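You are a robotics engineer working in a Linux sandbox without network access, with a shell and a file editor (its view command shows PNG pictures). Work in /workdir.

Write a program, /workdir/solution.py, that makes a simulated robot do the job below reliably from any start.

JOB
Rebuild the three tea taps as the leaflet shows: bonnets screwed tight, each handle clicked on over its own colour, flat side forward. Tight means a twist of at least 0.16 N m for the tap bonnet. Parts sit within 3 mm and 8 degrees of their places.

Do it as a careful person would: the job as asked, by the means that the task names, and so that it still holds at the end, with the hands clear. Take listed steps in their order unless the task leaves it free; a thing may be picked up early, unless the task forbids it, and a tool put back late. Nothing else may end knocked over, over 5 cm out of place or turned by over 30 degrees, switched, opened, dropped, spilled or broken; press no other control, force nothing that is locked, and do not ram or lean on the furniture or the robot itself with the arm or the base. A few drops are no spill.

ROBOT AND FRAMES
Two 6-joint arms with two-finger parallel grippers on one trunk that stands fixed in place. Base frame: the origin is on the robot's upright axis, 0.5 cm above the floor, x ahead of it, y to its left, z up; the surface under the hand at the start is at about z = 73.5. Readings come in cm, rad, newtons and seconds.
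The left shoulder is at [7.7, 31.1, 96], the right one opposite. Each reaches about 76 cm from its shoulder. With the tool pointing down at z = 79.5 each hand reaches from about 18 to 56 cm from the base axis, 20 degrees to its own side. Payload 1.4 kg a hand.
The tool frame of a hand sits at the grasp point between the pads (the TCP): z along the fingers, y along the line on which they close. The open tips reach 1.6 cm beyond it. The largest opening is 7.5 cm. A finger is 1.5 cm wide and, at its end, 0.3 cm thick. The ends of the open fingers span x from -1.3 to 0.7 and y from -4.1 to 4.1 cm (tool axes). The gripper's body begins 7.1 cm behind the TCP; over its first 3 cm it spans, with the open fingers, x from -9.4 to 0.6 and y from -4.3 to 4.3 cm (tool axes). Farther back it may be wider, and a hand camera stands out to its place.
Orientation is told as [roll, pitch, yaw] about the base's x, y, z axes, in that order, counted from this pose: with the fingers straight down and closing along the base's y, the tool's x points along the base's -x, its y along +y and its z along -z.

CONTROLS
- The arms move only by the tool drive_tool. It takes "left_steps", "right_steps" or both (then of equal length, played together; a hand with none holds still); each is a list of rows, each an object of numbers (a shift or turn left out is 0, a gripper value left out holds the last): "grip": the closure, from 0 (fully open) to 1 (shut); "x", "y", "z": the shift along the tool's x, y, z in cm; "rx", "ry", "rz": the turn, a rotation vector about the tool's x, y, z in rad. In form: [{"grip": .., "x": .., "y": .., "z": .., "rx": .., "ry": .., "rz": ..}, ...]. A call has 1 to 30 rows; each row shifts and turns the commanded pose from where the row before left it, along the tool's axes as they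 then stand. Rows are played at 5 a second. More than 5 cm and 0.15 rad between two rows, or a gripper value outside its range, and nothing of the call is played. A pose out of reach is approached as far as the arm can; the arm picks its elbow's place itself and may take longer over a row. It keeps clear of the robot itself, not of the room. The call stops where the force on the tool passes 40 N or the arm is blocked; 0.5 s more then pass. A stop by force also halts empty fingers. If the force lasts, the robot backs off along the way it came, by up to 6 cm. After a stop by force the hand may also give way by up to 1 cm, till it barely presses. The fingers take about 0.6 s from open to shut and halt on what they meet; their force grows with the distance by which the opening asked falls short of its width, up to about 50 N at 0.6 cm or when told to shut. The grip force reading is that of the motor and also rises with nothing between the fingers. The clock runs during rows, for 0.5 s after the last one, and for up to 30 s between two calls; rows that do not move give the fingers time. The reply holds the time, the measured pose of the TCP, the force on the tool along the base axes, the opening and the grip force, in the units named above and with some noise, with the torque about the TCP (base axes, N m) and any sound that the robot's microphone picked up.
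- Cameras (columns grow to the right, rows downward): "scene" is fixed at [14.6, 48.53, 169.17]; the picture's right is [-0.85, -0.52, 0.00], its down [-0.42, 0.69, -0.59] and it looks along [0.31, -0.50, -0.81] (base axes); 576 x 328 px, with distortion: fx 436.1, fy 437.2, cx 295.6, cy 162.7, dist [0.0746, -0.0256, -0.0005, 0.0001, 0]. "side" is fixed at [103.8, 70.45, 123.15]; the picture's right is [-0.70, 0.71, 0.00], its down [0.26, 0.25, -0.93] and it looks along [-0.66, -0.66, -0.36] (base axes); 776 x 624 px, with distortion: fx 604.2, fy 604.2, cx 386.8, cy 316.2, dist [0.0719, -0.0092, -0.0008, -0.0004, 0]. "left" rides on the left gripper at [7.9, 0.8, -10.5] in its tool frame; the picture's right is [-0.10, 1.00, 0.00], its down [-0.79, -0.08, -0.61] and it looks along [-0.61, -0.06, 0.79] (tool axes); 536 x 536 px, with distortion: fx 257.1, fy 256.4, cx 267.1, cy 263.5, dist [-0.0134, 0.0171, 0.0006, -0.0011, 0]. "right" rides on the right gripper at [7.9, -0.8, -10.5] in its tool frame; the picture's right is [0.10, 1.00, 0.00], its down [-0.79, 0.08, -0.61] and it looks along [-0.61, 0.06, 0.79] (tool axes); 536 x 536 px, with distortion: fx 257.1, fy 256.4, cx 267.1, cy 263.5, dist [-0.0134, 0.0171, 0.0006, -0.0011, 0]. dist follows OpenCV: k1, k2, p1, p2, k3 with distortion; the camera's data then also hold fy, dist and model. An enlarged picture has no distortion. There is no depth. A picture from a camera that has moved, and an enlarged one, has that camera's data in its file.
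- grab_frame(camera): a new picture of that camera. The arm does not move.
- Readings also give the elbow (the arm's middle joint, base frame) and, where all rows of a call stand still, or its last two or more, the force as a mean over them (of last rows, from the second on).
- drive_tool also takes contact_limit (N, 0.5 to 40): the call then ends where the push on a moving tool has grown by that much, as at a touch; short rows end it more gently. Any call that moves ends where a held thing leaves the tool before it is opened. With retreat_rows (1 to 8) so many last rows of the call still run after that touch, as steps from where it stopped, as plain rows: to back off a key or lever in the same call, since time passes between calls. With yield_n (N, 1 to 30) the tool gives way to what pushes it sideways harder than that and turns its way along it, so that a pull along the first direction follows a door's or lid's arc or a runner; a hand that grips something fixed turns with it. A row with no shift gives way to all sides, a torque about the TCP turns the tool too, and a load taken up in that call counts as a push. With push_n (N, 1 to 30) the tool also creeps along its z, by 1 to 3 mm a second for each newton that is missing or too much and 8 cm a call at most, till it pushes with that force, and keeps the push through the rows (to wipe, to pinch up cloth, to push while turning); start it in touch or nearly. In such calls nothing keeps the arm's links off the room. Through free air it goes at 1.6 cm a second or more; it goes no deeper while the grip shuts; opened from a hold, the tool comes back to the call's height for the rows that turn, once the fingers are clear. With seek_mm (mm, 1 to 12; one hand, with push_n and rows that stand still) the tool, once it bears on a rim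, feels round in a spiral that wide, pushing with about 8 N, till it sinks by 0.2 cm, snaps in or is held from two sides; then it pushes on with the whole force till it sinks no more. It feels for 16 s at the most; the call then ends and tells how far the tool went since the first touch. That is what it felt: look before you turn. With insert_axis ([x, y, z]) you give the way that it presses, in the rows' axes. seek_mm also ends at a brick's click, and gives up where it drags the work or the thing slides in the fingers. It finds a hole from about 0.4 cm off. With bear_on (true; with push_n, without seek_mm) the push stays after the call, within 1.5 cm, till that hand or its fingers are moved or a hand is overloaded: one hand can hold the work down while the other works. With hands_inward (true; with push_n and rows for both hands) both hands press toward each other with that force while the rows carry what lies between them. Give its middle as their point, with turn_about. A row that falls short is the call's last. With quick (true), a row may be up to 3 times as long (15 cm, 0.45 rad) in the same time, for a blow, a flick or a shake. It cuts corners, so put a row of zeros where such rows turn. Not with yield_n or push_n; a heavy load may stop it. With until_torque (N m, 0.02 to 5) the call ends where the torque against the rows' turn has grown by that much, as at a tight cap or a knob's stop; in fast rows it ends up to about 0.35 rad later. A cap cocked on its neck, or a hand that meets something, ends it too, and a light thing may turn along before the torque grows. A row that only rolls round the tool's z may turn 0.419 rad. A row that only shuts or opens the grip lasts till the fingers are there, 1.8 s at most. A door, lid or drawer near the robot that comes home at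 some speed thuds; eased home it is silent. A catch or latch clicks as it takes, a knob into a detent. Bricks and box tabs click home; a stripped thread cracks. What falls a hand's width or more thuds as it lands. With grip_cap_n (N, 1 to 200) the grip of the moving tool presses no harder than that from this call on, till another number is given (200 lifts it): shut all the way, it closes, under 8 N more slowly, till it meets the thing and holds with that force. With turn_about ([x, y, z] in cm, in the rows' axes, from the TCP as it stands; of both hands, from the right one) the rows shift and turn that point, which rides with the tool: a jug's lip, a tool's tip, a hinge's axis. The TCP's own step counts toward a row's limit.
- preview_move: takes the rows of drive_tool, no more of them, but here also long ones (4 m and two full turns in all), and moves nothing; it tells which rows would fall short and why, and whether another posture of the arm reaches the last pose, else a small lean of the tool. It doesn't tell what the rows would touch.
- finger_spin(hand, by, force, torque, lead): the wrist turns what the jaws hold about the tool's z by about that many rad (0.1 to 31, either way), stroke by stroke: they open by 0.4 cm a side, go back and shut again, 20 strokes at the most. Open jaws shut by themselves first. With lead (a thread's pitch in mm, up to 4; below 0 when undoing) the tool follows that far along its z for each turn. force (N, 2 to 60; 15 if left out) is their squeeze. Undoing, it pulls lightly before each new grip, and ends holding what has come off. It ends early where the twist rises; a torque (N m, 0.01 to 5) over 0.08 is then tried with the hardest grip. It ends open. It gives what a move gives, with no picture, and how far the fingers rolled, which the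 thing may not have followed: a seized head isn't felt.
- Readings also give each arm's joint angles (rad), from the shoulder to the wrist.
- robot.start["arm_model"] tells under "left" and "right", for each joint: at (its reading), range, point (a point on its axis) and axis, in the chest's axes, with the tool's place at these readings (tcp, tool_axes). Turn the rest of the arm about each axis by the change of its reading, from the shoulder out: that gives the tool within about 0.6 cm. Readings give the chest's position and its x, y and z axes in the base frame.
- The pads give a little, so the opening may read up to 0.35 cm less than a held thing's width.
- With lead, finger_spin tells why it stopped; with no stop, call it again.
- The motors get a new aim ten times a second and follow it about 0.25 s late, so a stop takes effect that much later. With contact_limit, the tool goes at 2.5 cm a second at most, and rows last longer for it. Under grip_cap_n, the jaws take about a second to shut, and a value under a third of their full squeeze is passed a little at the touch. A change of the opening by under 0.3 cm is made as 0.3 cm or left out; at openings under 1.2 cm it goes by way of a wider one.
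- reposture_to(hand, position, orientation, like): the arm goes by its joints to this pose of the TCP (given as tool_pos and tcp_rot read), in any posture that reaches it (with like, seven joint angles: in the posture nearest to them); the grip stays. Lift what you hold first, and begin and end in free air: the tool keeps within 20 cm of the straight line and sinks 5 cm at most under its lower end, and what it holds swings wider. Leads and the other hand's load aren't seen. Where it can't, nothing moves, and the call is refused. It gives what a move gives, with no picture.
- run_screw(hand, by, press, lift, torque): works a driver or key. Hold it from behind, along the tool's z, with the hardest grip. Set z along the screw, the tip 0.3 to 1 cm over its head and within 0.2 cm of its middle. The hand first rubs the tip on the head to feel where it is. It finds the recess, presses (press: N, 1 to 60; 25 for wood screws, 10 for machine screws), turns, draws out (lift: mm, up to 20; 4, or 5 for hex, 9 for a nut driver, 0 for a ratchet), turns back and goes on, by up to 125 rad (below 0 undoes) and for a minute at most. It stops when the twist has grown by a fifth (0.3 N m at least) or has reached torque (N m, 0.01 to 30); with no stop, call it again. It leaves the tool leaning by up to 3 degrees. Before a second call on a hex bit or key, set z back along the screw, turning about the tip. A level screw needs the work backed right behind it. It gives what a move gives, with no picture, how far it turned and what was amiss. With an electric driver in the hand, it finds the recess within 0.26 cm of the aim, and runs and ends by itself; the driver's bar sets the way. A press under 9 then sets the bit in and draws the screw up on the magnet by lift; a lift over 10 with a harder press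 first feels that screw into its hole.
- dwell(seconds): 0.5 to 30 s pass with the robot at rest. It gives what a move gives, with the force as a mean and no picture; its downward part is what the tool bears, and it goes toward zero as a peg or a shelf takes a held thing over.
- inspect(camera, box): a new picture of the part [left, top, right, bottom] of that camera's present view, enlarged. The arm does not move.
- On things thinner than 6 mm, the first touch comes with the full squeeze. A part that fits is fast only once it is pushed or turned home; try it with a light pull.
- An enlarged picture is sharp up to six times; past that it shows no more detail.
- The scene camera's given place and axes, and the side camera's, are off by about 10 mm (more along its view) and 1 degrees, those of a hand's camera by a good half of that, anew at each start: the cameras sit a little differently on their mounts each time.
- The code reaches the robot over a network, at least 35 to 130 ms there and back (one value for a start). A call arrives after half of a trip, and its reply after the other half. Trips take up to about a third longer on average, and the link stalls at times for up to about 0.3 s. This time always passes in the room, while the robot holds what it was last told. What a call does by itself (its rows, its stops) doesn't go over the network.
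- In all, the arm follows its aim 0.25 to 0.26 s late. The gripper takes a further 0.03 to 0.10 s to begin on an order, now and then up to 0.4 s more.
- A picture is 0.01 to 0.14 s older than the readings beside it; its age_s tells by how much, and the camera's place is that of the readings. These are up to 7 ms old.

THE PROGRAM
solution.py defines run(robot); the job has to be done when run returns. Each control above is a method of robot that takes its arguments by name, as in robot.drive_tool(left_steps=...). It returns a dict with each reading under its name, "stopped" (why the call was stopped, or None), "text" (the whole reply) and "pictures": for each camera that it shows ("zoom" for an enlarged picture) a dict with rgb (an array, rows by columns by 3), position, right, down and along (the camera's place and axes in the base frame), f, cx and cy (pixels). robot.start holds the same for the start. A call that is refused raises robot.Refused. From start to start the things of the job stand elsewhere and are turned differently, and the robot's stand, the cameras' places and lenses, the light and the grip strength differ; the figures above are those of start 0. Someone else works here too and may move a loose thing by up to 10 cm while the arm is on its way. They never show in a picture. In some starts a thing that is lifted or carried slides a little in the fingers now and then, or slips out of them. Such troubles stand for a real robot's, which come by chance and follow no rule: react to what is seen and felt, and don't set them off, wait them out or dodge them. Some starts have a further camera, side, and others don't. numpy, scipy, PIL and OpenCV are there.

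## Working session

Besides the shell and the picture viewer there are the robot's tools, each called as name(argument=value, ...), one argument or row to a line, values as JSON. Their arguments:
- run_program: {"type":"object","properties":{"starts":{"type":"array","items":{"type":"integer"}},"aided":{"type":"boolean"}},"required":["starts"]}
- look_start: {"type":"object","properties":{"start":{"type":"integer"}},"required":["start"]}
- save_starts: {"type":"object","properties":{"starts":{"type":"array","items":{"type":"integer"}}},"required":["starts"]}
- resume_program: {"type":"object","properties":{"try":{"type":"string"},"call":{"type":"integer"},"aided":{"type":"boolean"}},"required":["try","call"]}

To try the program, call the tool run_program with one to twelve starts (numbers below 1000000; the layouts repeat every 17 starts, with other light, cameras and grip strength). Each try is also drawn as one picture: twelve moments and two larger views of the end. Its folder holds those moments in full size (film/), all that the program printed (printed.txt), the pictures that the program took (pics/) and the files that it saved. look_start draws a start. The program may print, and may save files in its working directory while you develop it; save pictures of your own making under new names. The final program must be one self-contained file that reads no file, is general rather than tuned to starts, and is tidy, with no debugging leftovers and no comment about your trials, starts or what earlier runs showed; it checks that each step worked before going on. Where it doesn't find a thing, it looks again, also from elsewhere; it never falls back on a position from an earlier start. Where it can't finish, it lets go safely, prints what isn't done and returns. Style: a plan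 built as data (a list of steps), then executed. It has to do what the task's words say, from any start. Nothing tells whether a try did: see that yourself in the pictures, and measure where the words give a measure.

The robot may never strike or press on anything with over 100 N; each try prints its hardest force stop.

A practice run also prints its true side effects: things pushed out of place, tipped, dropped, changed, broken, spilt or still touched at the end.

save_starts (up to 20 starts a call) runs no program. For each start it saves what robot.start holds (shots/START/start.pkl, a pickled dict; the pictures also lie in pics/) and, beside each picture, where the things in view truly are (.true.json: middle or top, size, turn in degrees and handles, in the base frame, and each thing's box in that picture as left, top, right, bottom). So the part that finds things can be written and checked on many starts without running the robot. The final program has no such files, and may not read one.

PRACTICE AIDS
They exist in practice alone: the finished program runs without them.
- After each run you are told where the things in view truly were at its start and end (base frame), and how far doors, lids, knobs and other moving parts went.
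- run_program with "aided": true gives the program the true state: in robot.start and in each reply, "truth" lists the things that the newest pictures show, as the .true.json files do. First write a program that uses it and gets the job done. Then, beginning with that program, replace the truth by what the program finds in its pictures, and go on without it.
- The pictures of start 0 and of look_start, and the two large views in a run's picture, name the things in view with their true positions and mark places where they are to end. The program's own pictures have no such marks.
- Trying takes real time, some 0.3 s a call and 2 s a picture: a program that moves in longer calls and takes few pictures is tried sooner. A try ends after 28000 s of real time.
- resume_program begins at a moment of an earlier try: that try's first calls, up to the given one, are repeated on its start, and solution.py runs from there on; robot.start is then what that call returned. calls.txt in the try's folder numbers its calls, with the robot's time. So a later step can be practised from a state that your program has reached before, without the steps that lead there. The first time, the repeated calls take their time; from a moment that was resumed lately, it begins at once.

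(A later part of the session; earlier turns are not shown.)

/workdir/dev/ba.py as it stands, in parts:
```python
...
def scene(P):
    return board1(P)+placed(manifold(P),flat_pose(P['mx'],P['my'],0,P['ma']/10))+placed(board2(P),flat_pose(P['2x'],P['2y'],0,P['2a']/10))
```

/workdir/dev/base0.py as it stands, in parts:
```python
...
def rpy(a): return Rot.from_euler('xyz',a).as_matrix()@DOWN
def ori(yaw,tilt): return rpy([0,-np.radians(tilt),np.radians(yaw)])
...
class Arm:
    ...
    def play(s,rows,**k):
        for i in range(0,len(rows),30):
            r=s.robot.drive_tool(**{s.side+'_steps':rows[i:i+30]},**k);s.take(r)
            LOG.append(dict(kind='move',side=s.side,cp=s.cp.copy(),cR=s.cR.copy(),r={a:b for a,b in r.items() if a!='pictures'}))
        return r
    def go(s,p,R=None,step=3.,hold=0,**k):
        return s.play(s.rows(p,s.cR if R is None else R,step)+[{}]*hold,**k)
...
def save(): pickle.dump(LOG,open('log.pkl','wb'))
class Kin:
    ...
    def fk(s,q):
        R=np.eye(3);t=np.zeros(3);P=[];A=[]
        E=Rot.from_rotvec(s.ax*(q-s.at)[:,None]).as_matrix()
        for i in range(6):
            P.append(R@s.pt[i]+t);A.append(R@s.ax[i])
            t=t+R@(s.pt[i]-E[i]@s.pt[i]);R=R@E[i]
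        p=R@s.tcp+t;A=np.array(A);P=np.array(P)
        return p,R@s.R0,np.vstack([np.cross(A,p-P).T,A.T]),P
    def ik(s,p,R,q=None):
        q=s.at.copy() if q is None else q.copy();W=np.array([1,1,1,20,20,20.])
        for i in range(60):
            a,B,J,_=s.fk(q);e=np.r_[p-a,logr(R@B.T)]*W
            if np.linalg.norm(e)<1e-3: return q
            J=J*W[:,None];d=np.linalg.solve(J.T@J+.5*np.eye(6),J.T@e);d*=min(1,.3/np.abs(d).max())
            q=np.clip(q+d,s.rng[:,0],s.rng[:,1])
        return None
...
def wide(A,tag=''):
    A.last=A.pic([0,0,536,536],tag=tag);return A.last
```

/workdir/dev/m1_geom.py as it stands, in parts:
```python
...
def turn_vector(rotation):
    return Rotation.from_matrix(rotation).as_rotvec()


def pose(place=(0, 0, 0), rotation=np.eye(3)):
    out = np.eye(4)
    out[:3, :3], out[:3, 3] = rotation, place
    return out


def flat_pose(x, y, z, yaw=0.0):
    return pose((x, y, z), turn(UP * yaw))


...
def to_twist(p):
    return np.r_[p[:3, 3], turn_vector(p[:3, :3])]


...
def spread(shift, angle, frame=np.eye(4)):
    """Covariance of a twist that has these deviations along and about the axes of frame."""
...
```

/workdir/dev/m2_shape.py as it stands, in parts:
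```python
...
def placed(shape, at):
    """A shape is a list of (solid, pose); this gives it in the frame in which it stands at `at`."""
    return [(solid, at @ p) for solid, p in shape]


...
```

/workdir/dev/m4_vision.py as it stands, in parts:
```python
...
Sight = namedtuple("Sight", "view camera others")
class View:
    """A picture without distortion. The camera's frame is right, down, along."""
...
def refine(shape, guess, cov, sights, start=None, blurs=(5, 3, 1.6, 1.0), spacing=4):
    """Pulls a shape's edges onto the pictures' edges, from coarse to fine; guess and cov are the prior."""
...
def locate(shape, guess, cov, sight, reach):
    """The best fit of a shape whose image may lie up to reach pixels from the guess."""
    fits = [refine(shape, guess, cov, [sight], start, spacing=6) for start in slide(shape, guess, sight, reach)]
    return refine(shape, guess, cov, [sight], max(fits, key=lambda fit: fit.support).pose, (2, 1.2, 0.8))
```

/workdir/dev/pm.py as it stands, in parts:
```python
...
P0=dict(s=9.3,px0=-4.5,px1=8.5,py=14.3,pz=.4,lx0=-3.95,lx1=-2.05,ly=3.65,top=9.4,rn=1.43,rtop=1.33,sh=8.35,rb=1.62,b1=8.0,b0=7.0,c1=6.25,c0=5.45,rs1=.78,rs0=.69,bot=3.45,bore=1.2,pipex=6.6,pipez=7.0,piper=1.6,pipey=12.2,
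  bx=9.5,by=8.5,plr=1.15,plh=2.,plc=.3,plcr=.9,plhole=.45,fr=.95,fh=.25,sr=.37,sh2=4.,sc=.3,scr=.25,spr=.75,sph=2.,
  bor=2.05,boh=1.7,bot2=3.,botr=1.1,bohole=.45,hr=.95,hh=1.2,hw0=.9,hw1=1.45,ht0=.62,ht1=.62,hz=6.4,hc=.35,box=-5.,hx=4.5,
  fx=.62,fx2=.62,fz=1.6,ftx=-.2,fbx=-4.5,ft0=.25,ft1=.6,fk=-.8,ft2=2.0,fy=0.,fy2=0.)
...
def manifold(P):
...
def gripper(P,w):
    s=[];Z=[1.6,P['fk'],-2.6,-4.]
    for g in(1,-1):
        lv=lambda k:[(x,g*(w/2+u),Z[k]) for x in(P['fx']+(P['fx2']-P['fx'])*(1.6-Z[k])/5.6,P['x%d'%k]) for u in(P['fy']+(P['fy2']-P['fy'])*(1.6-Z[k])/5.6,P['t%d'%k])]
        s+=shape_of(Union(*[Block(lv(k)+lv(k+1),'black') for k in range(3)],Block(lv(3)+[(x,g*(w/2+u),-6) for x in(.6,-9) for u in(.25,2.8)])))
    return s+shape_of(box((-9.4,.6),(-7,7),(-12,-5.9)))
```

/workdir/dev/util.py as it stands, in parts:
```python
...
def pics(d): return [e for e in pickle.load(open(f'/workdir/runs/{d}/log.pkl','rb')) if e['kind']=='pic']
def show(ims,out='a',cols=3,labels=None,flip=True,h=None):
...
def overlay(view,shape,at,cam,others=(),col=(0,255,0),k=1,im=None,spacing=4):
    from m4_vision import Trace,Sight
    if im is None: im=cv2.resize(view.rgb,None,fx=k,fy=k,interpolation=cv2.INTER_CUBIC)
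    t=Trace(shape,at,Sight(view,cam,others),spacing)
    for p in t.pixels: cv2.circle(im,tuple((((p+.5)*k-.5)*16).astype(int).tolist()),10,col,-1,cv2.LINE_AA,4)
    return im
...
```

```bash
cd /workdir; cat >> dev/pm.py <<'E'
P0.update(x0=-.5,x1=-2.79,x2=-4.24,x3=-5.73,t0=.26,t1=.68,t2=1.33,t3=1.91,fk=-.93,fy=-.04,fy2=.2,fx2=.65)
E
cat > t.py <<'E'
import sys,time;sys.path.insert(0,'dev')
from util import *
from ba import *
from base0 import Kin
P,A=pickle.load(open('tmp/ba.pkl','rb'));P={**P,**{k:P0[k] for k in 'x0 x1 x2 x3 t0 t1 t2 t3 fk fy fy2 fx2 fx'.split()}}
st=pickle.load(open('shots/0/start.pkl','rb'))
for run,z in(('006_start0',73.5),('006_start17',73.8)):
  E=pics(run)
  for sd in('left','right'):
    K=Kin(st,sd);I=[i for r,i in A if r==run and E[i]['cam']==sd];V=[View(E[i]['pic']) for i in I]
    e=E[I[0]];g=inv(V[0].stated)@pose(e['p'],e['R']);S=[Sight(v,np.eye(4),()) for v in V];c=spread((.3,.3,.6),.01,inv(g))
    f=locate(gripper(P,7.5),g,c,S[0],30);f=refine(gripper(P,7.5),g,c,S,f.pose,(2,1,.8));M0=inv(f.pose)
    print(run,sd,'mount',to_twist(g@M0)/[1,1,1,DEG,DEG,DEG])
    C=[flat_pose(51.1,19.68,z,1*DEG)@inv(refine(scene(P),A[run,i],np.eye(6),[Sight(v,np.eye(4),placed(gripper(P,7.5),f.pose))],None,(2,1,.8)).pose) for i,v in zip(I,V)]
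    for i,c in zip(I,C):
        e=E[i];q=K.ik(e['p'],e['R'],e['q'][[0,1,3,4,5,6]]);T=c@inv(M0)
        if q is None: continue
        J=K.fk(q)[2];d=np.r_[T[:3,3]-e['p'],turn_vector(T[:3,:3]@e['R'].T)]
        print(q.round(2),'tool',(to_twist(inv(pose(e['p'],e['R']))@T)/[1,1,1,DEG,DEG,DEG]).round(2),'dq',(np.linalg.solve(J,d)/DEG).round(2))
E
OMP_NUM_THREADS=1 python3 t.py
```

```text
006_start0 left mount [ 0.232 -0.029 -0.442  0.171 -0.328 -0.109]
[0.21 0.6  1.28 1.26 1.57 0.21] tool [ 0.02 -0.07 -0.2   1.22 -2.33 -3.38] dq [-0.53 -2.86  3.71 -3.37 -0.71  2.86]
[0.21 0.85 1.08 1.05 1.57 0.05] tool [ 0.08 -0.08 -0.31  0.78 -2.31 -3.42] dq [-0.44 -3.38  5.35 -4.32 -0.74  2.97]
[0.2  0.83 1.25 0.64 1.57 0.02] tool [ 0.02 -0.22 -0.51  0.64 -2.05 -3.16] dq [-0.22 -2.86  4.57 -3.79 -0.68  2.95]
[0.23 0.47 1.91 0.17 1.6  0.04] tool [-0.11 -0.04 -0.72  0.58 -2.02 -3.22] dq [-0.48 -2.42  2.95 -2.59 -0.76  2.76]
[0.54 1.08 0.43 1.49 1.58 0.03] tool [-0.29 -0.38  0.14  0.48 -1.88 -3.36] dq [-0.01 -5.66 11.27 -7.51 -0.42  3.34]
[0.54 0.59 1.52 0.53 1.58 0.02] tool [ 0.   -0.5  -0.5   0.26 -1.87 -2.91] dq [ 0.27 -2.29  3.23 -2.81 -0.09  3.14]
[ 0.68  0.88  0.93  0.89  1.57 -0.01] tool [-0.06 -0.28 -0.33 -0.04 -1.79 -3.19] dq [ 0.05 -2.81  4.79 -3.77  0.04  3.23]
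[0.8  1.03 0.69 0.82 1.57 0.01] tool [-0.02 -0.33 -0.29  0.02 -1.58 -2.97] dq [ 0.1  -3.78  7.24 -5.04  0.05  3.05]
[0.83 0.58 1.46 0.72 1.94 0.75] tool [ 0.19 -0.49 -0.36  1.24 -1.11 -3.75] dq [ 0.49 -1.73  2.63 -2.49  0.02  3.59]
[0.92 0.39 2.1  0.04 2.07 0.59] tool [ 0.09 -0.4  -0.58  0.84 -1.   -3.77] dq [ 0.65 -1.49  1.89 -1.59  0.24  3.67]
006_start0 right mount [-0.58  -0.626  0.603 -0.023 -0.517  0.226]
[-0.01  0.55  1.26  1.25  1.57 -0.01] tool [-0.21 -0.37 -0.31  0.36 -1.82  0.49] dq [-0.43 -1.51  1.42 -1.74  0.31  0.08]
[-0.04  0.75  1.24  0.89  1.56 -0.04] tool [-0.22 -0.06 -0.35  0.28 -1.57  0.28] dq [-0.02 -1.56  1.91 -1.93  0.22  0.28]
[ 0.02  0.74  1.31  0.59  1.5  -0.12] tool [-0.18 -0.28 -0.43  0.69 -1.38  0.56] dq [-0.22 -1.58  2.09 -1.95  0.41  0.46]
[-0.06  0.33  2.18 -0.08  1.42 -0.18] tool [-0.23 -0.07 -0.58  0.38 -1.53  0.3 ] dq [-0.2  -1.73  1.75 -1.59 -0.02  0.39]
[0.38 1.03 0.58 1.52 1.56 0.03] tool [-0.14 -0.11 -0.21  0.97 -1.79  0.53] dq [ 0.16 -3.49  5.91 -4.18  1.03  0.7 ]
[0.55 0.77 1.13 0.91 1.57 0.03] tool [-0.03 -0.01 -0.24  1.04 -1.43  0.4 ] dq [ 0.32 -1.82  2.82 -2.39  1.2   0.71]
[0.69 0.92 0.86 0.92 1.57 0.  ] tool [-0.02  0.02 -0.16  1.2  -1.19  0.3 ] dq [ 0.38 -2.02  3.65 -2.82  1.36  0.64]
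[0.65 0.85 0.63 1.53 1.61 0.37] tool [ 0.05  0.43 -0.07  0.7  -1.82  0.14] dq [ 0.98 -2.54  4.36 -3.22  1.44  1.06]
006_start17 left mount [ 0.263  0.338  0.085 -0.523  0.555 -0.949]
[0.21 0.61 1.26 1.27 1.57 0.21] tool [ 0.03 -0.09 -0.18  1.19 -2.31 -3.65] dq [-0.52 -2.9   3.83 -3.43 -0.69  3.14]
[0.21 0.86 1.06 1.06 1.57 0.05] tool [ 0.06 -0.01 -0.32  0.69 -2.33 -3.78] dq [-0.53 -3.46  5.48 -4.38 -0.67  3.25]
[0.2  0.84 1.23 0.65 1.58 0.02] tool [-0.01 -0.19 -0.51  0.58 -2.09 -3.35] dq [-0.25 -2.85  4.54 -3.8  -0.64  3.1 ]
[0.23 0.47 1.9  0.18 1.6  0.04] tool [-0.11 -0.02 -0.71  0.46 -2.07 -3.45] dq [-0.48 -2.43  3.02 -2.69 -0.63  3.  ]
[0.54 1.1  0.4  1.51 1.59 0.02] tool [-0.36 -0.42  0.16  0.36 -1.88 -3.58] dq [ 0.05 -5.78 11.62 -7.72 -0.31  3.6 ]
[0.54 0.59 1.52 0.53 1.58 0.02] tool [-0.02 -0.43 -0.51  0.03 -1.83 -3.19] dq [ 0.25 -2.23  3.1  -2.7   0.12  3.4 ]
[ 0.68  0.88  0.93  0.89  1.57 -0.01] tool [-0.09 -0.3  -0.33 -0.15 -1.84 -3.36] dq [ 0.09 -2.8   4.76 -3.8   0.17  3.45]
[0.8  1.03 0.69 0.82 1.57 0.01] tool [-0.04 -0.39 -0.3  -0.18 -1.6  -3.15] dq [ 0.21 -3.75  7.15 -5.    0.3   3.32]
[0.82 0.58 1.47 0.72 1.94 0.75] tool [ 0.17 -0.5  -0.35  1.13 -1.24 -3.97] dq [ 0.53 -1.72  2.64 -2.53  0.21  3.85]
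[0.92 0.38 2.1  0.04 2.06 0.59] tool [-0.03 -0.47 -0.57  0.69 -1.09 -4.01] dq [ 0.68 -1.39  1.53 -1.31  0.42  3.94]
006_start17 right mount [ 0.168  0.163  1.226  0.606 -0.482  0.157]
[-0.01  0.54  1.27  1.24  1.57 -0.01] tool [-0.2  -0.31 -0.34  0.3  -1.72  0.42] dq [-0.36 -1.42  1.22 -1.52  0.26  0.07]
[-0.04  0.75  1.25  0.89  1.56 -0.04] tool [-0.21  0.01 -0.37  0.54 -1.54  0.25] dq [ 0.17 -1.57  1.88 -1.87  0.52  0.42]
[ 0.02  0.73  1.33  0.58  1.5  -0.13] tool [-0.18 -0.26 -0.46  0.65 -1.37  0.53] dq [-0.21 -1.62  2.09 -1.91  0.38  0.45]
[-0.07  0.33  2.18 -0.08  1.41 -0.18] tool [-0.27 -0.06 -0.6   0.37 -1.44  0.21] dq [-0.18 -1.74  1.59 -1.33 -0.01  0.31]
[0.38 1.03 0.59 1.51 1.57 0.02] tool [-0.17 -0.08 -0.25  0.85 -1.63  0.56] dq [ 0.15 -2.74  4.4  -3.27  0.9   0.71]
[0.55 0.78 1.12 0.91 1.57 0.03] tool [-0.03 -0.   -0.25  1.06 -1.3   0.27] dq [ 0.35 -1.68  2.53 -2.12  1.21  0.6 ]
[0.69 0.92 0.85 0.93 1.57 0.  ] tool [-0.01  0.02 -0.23  1.24 -1.15  0.14] dq [ 0.41 -2.11  3.65 -2.69  1.42  0.51]
[0.65 0.85 0.62 1.54 1.61 0.37] tool [ 0.04  0.45 -0.14  0.67 -1.77  0.09] dq [ 0.98 -2.31  3.8  -2.85  1.4   1.01]
```

```bash
cd /workdir; cat >> dev/util.py <<'E'
def plot(series,out='a',W=1400,H=170):
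    ims=[]
    for S in series:
        im=np.full((H,W,3),255,np.uint8);lo=min(np.min(s) for s in S);hi=max(np.max(s) for s in S)+1e-9
        Y=lambda s:H-8-(np.array(s)-lo)/(hi-lo)*(H-16)
        cv2.line(im,(0,int(Y(0))),(W,int(Y(0))),(200,200,200));cv2.line(im,(0,H-1),(W,H-1),(0,0,0))
        for s,c in zip(S,[(0,0,255),(255,0,0),(0,160,0),(0,0,0)]):
            p=np.c_[np.linspace(50,W-5,len(s)),Y(s)].astype(np.int32);cv2.polylines(im,[p],False,c,1,cv2.LINE_AA)
            for q in p: cv2.circle(im,tuple(q.tolist()),2,c,-1)
        cv2.putText(im,'%.3g'%hi,(0,14),0,.4,(0,0,0));cv2.putText(im,'%.3g'%lo,(0,H-6),0,.4,(0,0,0));ims.append(im)
    Image.fromarray(np.vstack(ims)).save(f'/workdir/tmp/{out}.png')
E
cat dev/base0.py - > solution.py <<'E'
def run(robot):
    L=Arm(robot,'left');K=Kin(robot.start,'left')
    L.go([42,0,92],ori(-35,25));q0=K.ik(L.cp,L.cR)
    def goq(qs):
        rows=[]
        for q in qs: rows+=L.rows(*K.fk(q)[:2])
        L.play(rows)
    b=np.array([4,12,14,8,7,6])*1e-3
    seq=list(np.arange(.5,3.1,.5))+list(np.arange(2.5,-3.1,-.5))+list(np.arange(-2.5,3.1,.5))+[-3,3,-3,3,-2,2,-2,2,-1.5,1.5,-1.5,1.5,-1,1,-1,1,0]
    for a in seq: goq([q0+a*b]);wide(L,'s')
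    for k in range(3):
      for sg in(1,-1):
        goq([q0+sg*5*b]);wide(L,'s')
        goq([q0+sg*a*b for a in [[-2,2,-1.8,1.6,-1.4,1.2,-1,.8,0],np.repeat([-1.8,1.6,-1.4,1.2,-1,.8,-.6,0],2),np.repeat([-1.6,1.3,-1,.7,0],3)][k]]);wide(L,'s')
    save()
E
```

```text
(no output)
```

run_program(
  starts=[0,13],
)

```text
start 0: the program ran to its end; ended at 88 s after 119 calls; force stops 0; side effects: none; picture: runs/007_start0/film.png
truly, at the start (base frame, cm): rubber seat plug middle [45.0, 25.1, 75.7], turned -89.0 degrees; white stem middle [51.0, 25.2, 76.3], turned -89.0 degrees; steel spring middle [57.0, 25.2, 75.7], turned -89.0 degrees; rubber seat plug middle [45.1, 19.6, 75.7], turned -89.0 degrees; white stem middle [51.1, 19.7, 76.3], turned -89.0 degrees; steel spring middle [57.1, 19.7, 75.7], turned -89.0 degrees; rubber seat plug middle [45.1, 14.1, 75.7], turned -89.0 degrees; white stem middle [51.1, 14.2, 76.3], turned -89.0 degrees; steel spring middle [57.1, 14.2, 75.7], turned -89.0 degrees; tap bonnet middle [50.8, -27.1, 75.8], turned -61.0 degrees; red tap handle middle [61.7, -27.3, 77.5], turned -61.0 degrees; tap bonnet middle [53.4, -31.9, 75.8], turned -61.0 degrees; yellow tap handle middle [64.4, -32.1, 77.5], turned -61.0 degrees; tap bonnet middle [56.0, -36.7, 75.8], turned -61.0 degrees; green tap handle middle [59.1, -22.5, 77.5], turned -61.0 degrees; kitchen roll middle [60.6, 46.2, 85.0], turned -91.0 degrees
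truly, at the end (base frame, cm): rubber seat plug middle [45.0, 25.1, 75.7], turned -89.0 degrees; white stem middle [51.0, 25.2, 76.3], turned -89.0 degrees; steel spring middle [57.0, 25.2, 75.7], turned -89.0 degrees; rubber seat plug middle [45.1, 19.6, 75.7], turned -89.0 degrees; white stem middle [51.1, 19.7, 76.3], turned -89.0 degrees; steel spring middle [57.1, 19.7, 75.7], turned -89.0 degrees; rubber seat plug middle [45.1, 14.1, 75.7], turned -89.0 degrees; white stem middle [51.1, 14.2, 76.3], turned -89.0 degrees; steel spring middle [57.1, 14.2, 75.7], turned -89.0 degrees; tap bonnet middle [50.8, -27.1, 75.8], turned -61.0 degrees; red tap handle middle [61.7, -27.3, 77.5], turned -61.0 degrees; tap bonnet middle [53.4, -31.9, 75.8], turned -61.0 degrees; yellow tap handle middle [64.4, -32.1, 77.5], turned -61.0 degrees; tap bonnet middle [56.0, -36.7, 75.8], turned -61.0 degrees; green tap handle middle [59.1, -22.5, 77.5], turned -61.0 degrees; blue drain board middle [51.1, 19.7, 74.1], turned -89.0 degrees

start 13: the program ran to its end; ended at 83 s after 119 calls; force stops 0; side effects: none; picture: runs/007_start13/film.png
truly, at the start (base frame, cm): rubber seat plug middle [47.9, 24.7, 76.9], turned -61.0 degrees; white stem middle [53.2, 27.6, 77.5], turned -61.0 degrees; steel spring middle [58.4, 30.6, 76.9], turned -61.0 degrees; rubber seat plug middle [50.6, 19.9, 76.9], turned -61.0 degrees; white stem middle [55.8, 22.8, 77.5], turned -61.0 degrees; steel spring middle [61.1, 25.8, 76.9], turned -61.0 degrees; rubber seat plug middle [53.3, 15.1, 76.9], turned -61.0 degrees; white stem middle [58.5, 18.0, 77.5], turned -61.0 degrees; steel spring middle [63.8, 21.0, 76.9], turned -61.0 degrees; tap bonnet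 middle [52.0, -22.4, 77.0], turned -89.0 degrees; red tap handle middle [61.7, -27.7, 78.7], turned -89.0 degrees; tap bonnet middle [52.2, -27.9, 77.0], turned -89.0 degrees; yellow tap handle middle [61.8, -33.2, 78.7], turned -89.0 degrees; tap bonnet middle [52.3, -33.4, 77.0], turned -89.0 degrees; green tap handle middle [61.5, -22.2, 78.7], turned -89.0 degrees; kitchen roll middle [62.3, 45.3, 86.2], turned -91.0 degrees
truly, at the end (base frame, cm): rubber seat plug middle [47.9, 24.7, 76.9], turned -61.0 degrees; white stem middle [53.2, 27.6, 77.5], turned -61.0 degrees; steel spring middle [58.4, 30.6, 76.9], turned -61.0 degrees; rubber seat plug middle [50.6, 19.9, 76.9], turned -61.0 degrees; white stem middle [55.8, 22.8, 77.5], turned -61.0 degrees; steel spring middle [61.1, 25.8, 76.9], turned -61.0 degrees; rubber seat plug middle [53.3, 15.1, 76.9], turned -61.0 degrees; white stem middle [58.5, 18.0, 77.5], turned -61.0 degrees; steel spring middle [63.8, 21.0, 76.9], turned -61.0 degrees; tap bonnet middle [52.0, -22.4, 77.0], turned -89.0 degrees; red tap handle middle [61.7, -27.7, 78.7], turned -89.0 degrees; tap bonnet middle [52.2, -27.9, 77.0], turned -89.0 degrees; yellow tap handle middle [61.8, -33.2, 78.7], turned -89.0 degrees; tap bonnet middle [52.3, -33.4, 77.0], turned -89.0 degrees; green tap handle middle [61.5, -22.2, 78.7], turned -89.0 degrees; blue drain board middle [55.8, 22.8, 75.3], turned -61.0 degrees
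```

```bash
cd /workdir; cat > t.py <<'E'
import sys,time;sys.path.insert(0,'dev')
from util import *
from ba import *
from base0 import Kin,rpy
P,A=pickle.load(open('tmp/ba.pkl','rb'));P={**P,**{k:P0[k] for k in 'x0 x1 x2 x3 t0 t1 t2 t3 fk fy fy2 fx2 fx'.split()}}
S=[[] for i in range(12)]
for s in(0,13):
    K=Kin(pickle.load(open(f'shots/{s}/start.pkl','rb')),'left');L=pickle.load(open(f'runs/007_start{s}/log.pkl','rb'))
    M=[e for e in L if e['kind']=='move'];c=np.array([K.ik(e['cp'],e['cR']) for e in M]);q=np.array([K.ik(np.array(e['r']['left_tool_pos']),rpy(e['r']['left_tcp_rot'])) for e in M])
    for j in range(6):
        if s==0: S[j].append(1e3*(c-c[0])[1:,j])
        S[j].append(1e3*(q-c[0])[1:,j])
    E=[e for e in L if e['kind']=='pic'];D=[]
    for i,e in enumerate(E):
        v=View(e['pic']);T=pose(e['p'],e['R'])
        if i==0: M0=inv(T)@v.stated;si=Sight(v,T@M0,placed(gripper(P,7.5),T));g=flat_pose(50,-4,73.5+(s==13)*1.2,0);W=locate(manifold(P),g,spread(2,.1,inv(g)@v.stated),si,50).pose
        f=refine(manifold(P),W,np.eye(6),[Sight(v,T@M0,placed(gripper(P,7.5),T))],None,(3,2,1,.8));D.append(to_twist(inv(T)@W@inv(f.pose)@T)/[1,1,1,DEG,DEG,DEG])
    print(f.support)
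    for j in range(6): S[6+j].append(np.array(D)[:,j])
plot(S,H=130)
E
OMP_NUM_THREADS=1 python3 t.py
```

```text
0.6860146249323958
0.6214774887689827
```

View /workdir/tmp/a.png

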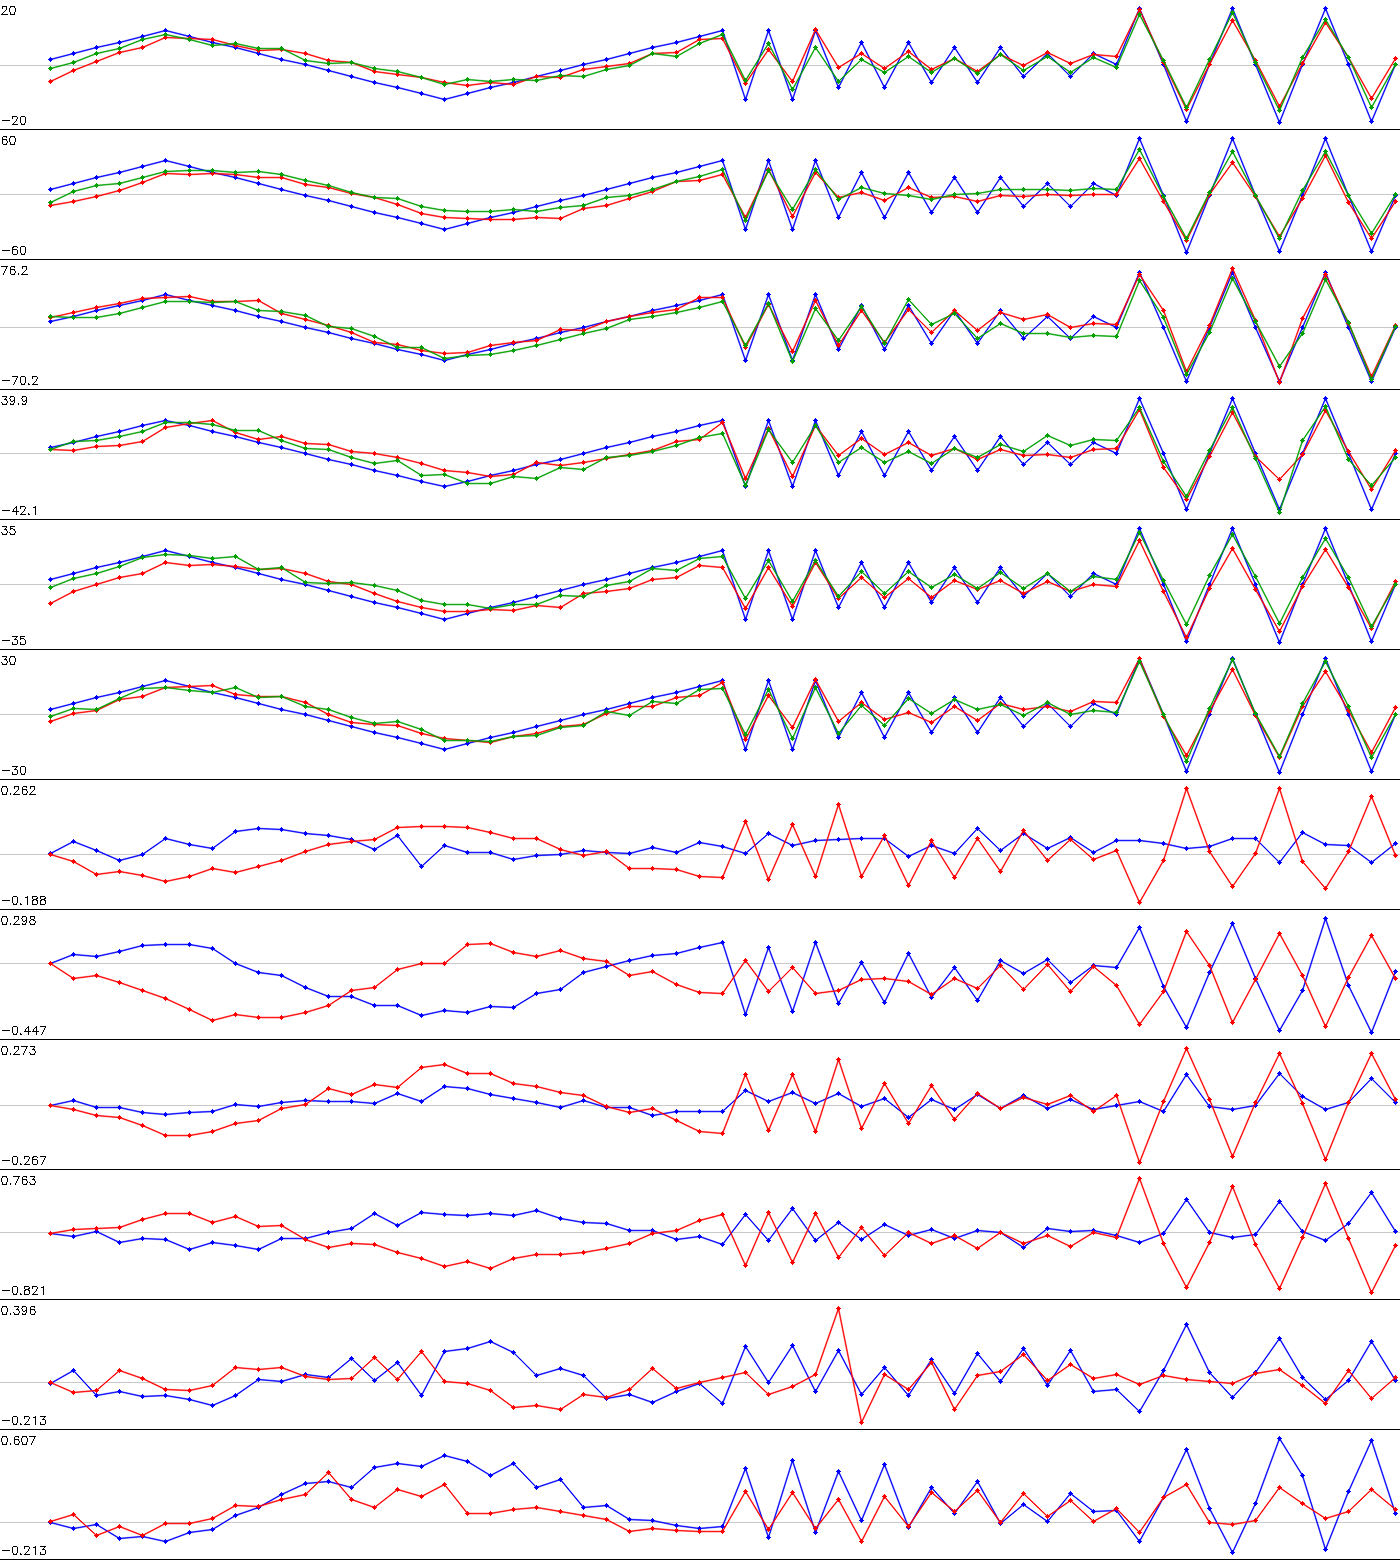

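```bash
cd /workdir; cat > t.py <<'E'
import sys,time;sys.path.insert(0,'dev')
from util import *
from base0 import *
for s,run in((0,'007_start0'),(13,'007_start13'),(0,'005_start0')):
    K=Kin(pickle.load(open(f'shots/{s}/start.pkl','rb')),'left');L=pickle.load(open(f'runs/{run}/log.pkl','rb'))
    M=[e for e in L if e['kind']=='move'];c=np.array([K.ik(e['cp'],e['cR']) for e in M]);q=np.array([K.ik(np.array(e['r']['left_tool_pos']),rpy(e['r']['left_tcp_rot'])) for e in M])
    tau=np.array([-K.fk(x)[2].T@np.r_[np.array(e['r']['left_ft_force'])/100,e['r']['left_ft_torque']] for x,e in zip(q,M)])
    for j in range(6):
        p=np.polyfit((c-q)[:,j],tau[:,j],1);print(j,p,'res %.3f'%np.std(tau[:,j]-np.polyval(p,(c-q)[:,j])),'inv %.1f'%(1/np.polyfit(tau[:,j],(c-q)[:,j],1)[0]),end=' | ')
    print()
E
python3 t.py
```

```text
0 [31.143  0.061] res 0.238 inv 147.6 | 1 [16.911 -0.101] res 0.314 inv 49.5 | 2 [25.412  0.087] res 0.438 inv 155.4 | 3 [-3.164 -0.007] res 0.320 inv -469.3 | 4 [-4.81  -0.005] res 0.088 inv -40.2 | 5 [4.294 0.006] res 0.033 inv 13.1 | 
0 [26.724  0.004] res 0.204 inv 158.2 | 1 [18.918 -0.114] res 0.280 inv 43.4 | 2 [15.    -0.181] res 0.421 inv 120.7 | 3 [ 8.812 -0.095] res 0.294 inv 175.4 | 4 [-5.258 -0.004] res 0.074 inv -37.3 | 5 [4.184 0.008] res 0.030 inv 13.9 | 
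0 [18.453  0.038] res 0.173 inv 189.7 | 1 [-19.119  -0.092] res 0.194 inv -47.8 | 2 [50.372 -0.074] res 0.246 inv 65.4 | 3 [-24.992  -0.196] res 0.313 inv -160.5 | 4 [-4.368  0.01 ] res 0.082 inv -222.3 | 5 [2.38  0.012] res 0.028 inv 18.8 | 
```

```bash
cd /workdir && ls -la . dev runs && wc -l dev/*.py
```

```text
.:
total 52
drwxr-xr-x  8 agent agent 4096 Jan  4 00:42 .
drwxr-xr-x 22 root  root  4096 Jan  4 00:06 ..
drwxr-xr-x  2 agent agent 4096 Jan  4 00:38 dev
-rw-r--r--  1 agent agent  566 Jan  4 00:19 mont.py
drwxr-xr-x  2 agent agent 4096 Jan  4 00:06 pics
drwxr-xr-x 11 agent agent 4096 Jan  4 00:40 runs
drwxr-xr-x 19 agent agent 4096 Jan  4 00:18 shots
-rw-r--r--  1 agent agent 4818 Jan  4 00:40 solution.py
drwxr-xr-x  3 agent agent 4096 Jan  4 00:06 start0
-rw-r--r--  1 agent agent  772 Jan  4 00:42 t.py
drwxr-xr-x  2 agent agent 4096 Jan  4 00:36 tmp

dev:
total 48
drwxr-xr-x 2 agent agent 4096 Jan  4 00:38 .
drwxr-xr-x 8 agent agent 4096 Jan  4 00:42 ..
-rw-r--r-- 1 agent agent 3088 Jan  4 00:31 ba.py
-rw-r--r-- 1 agent agent 4117 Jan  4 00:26 base0.py
-rw-r--r-- 1 agent agent 2103 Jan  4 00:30 m1_geom.py
-rw-r--r-- 1 agent agent 7632 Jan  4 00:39 m2_shape.py
-rw-r--r-- 1 agent agent 6478 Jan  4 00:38 m4_vision.py
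-rw-r--r-- 1 agent agent 3474 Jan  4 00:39 pm.py
-rw-r--r-- 1 agent agent 2364 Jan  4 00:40 util.py

runs:
total 44
drwxr-xr-x 11 agent agent 4096 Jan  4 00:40 .
drwxr-xr-x  8 agent agent 4096 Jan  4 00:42 ..
drwxr-xr-x  4 agent agent 4096 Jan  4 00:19 002_start0
drwxr-xr-x  4 agent agent 4096 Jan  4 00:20 003_start11
drwxr-xr-x  3 agent agent 4096 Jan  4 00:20 004_start4
drwxr-xr-x  4 agent agent 4096 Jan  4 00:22 005_start0
drwxr-xr-x  4 agent agent 4096 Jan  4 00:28 006_start0
drwxr-xr-x  4 agent agent 4096 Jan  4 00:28 006_start17
drwxr-xr-x  4 agent agent 4096 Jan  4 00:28 006_start34
drwxr-xr-x  4 agent agent 4096 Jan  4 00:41 007_start0
drwxr-xr-x  4 agent agent 4096 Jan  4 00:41 007_start13
   50 dev/ba.py
   77 dev/base0.py
   84 dev/m1_geom.py
  169 dev/m2_shape.py
  117 dev/m4_vision.py
   43 dev/pm.py
   36 dev/util.py
  576 total
```

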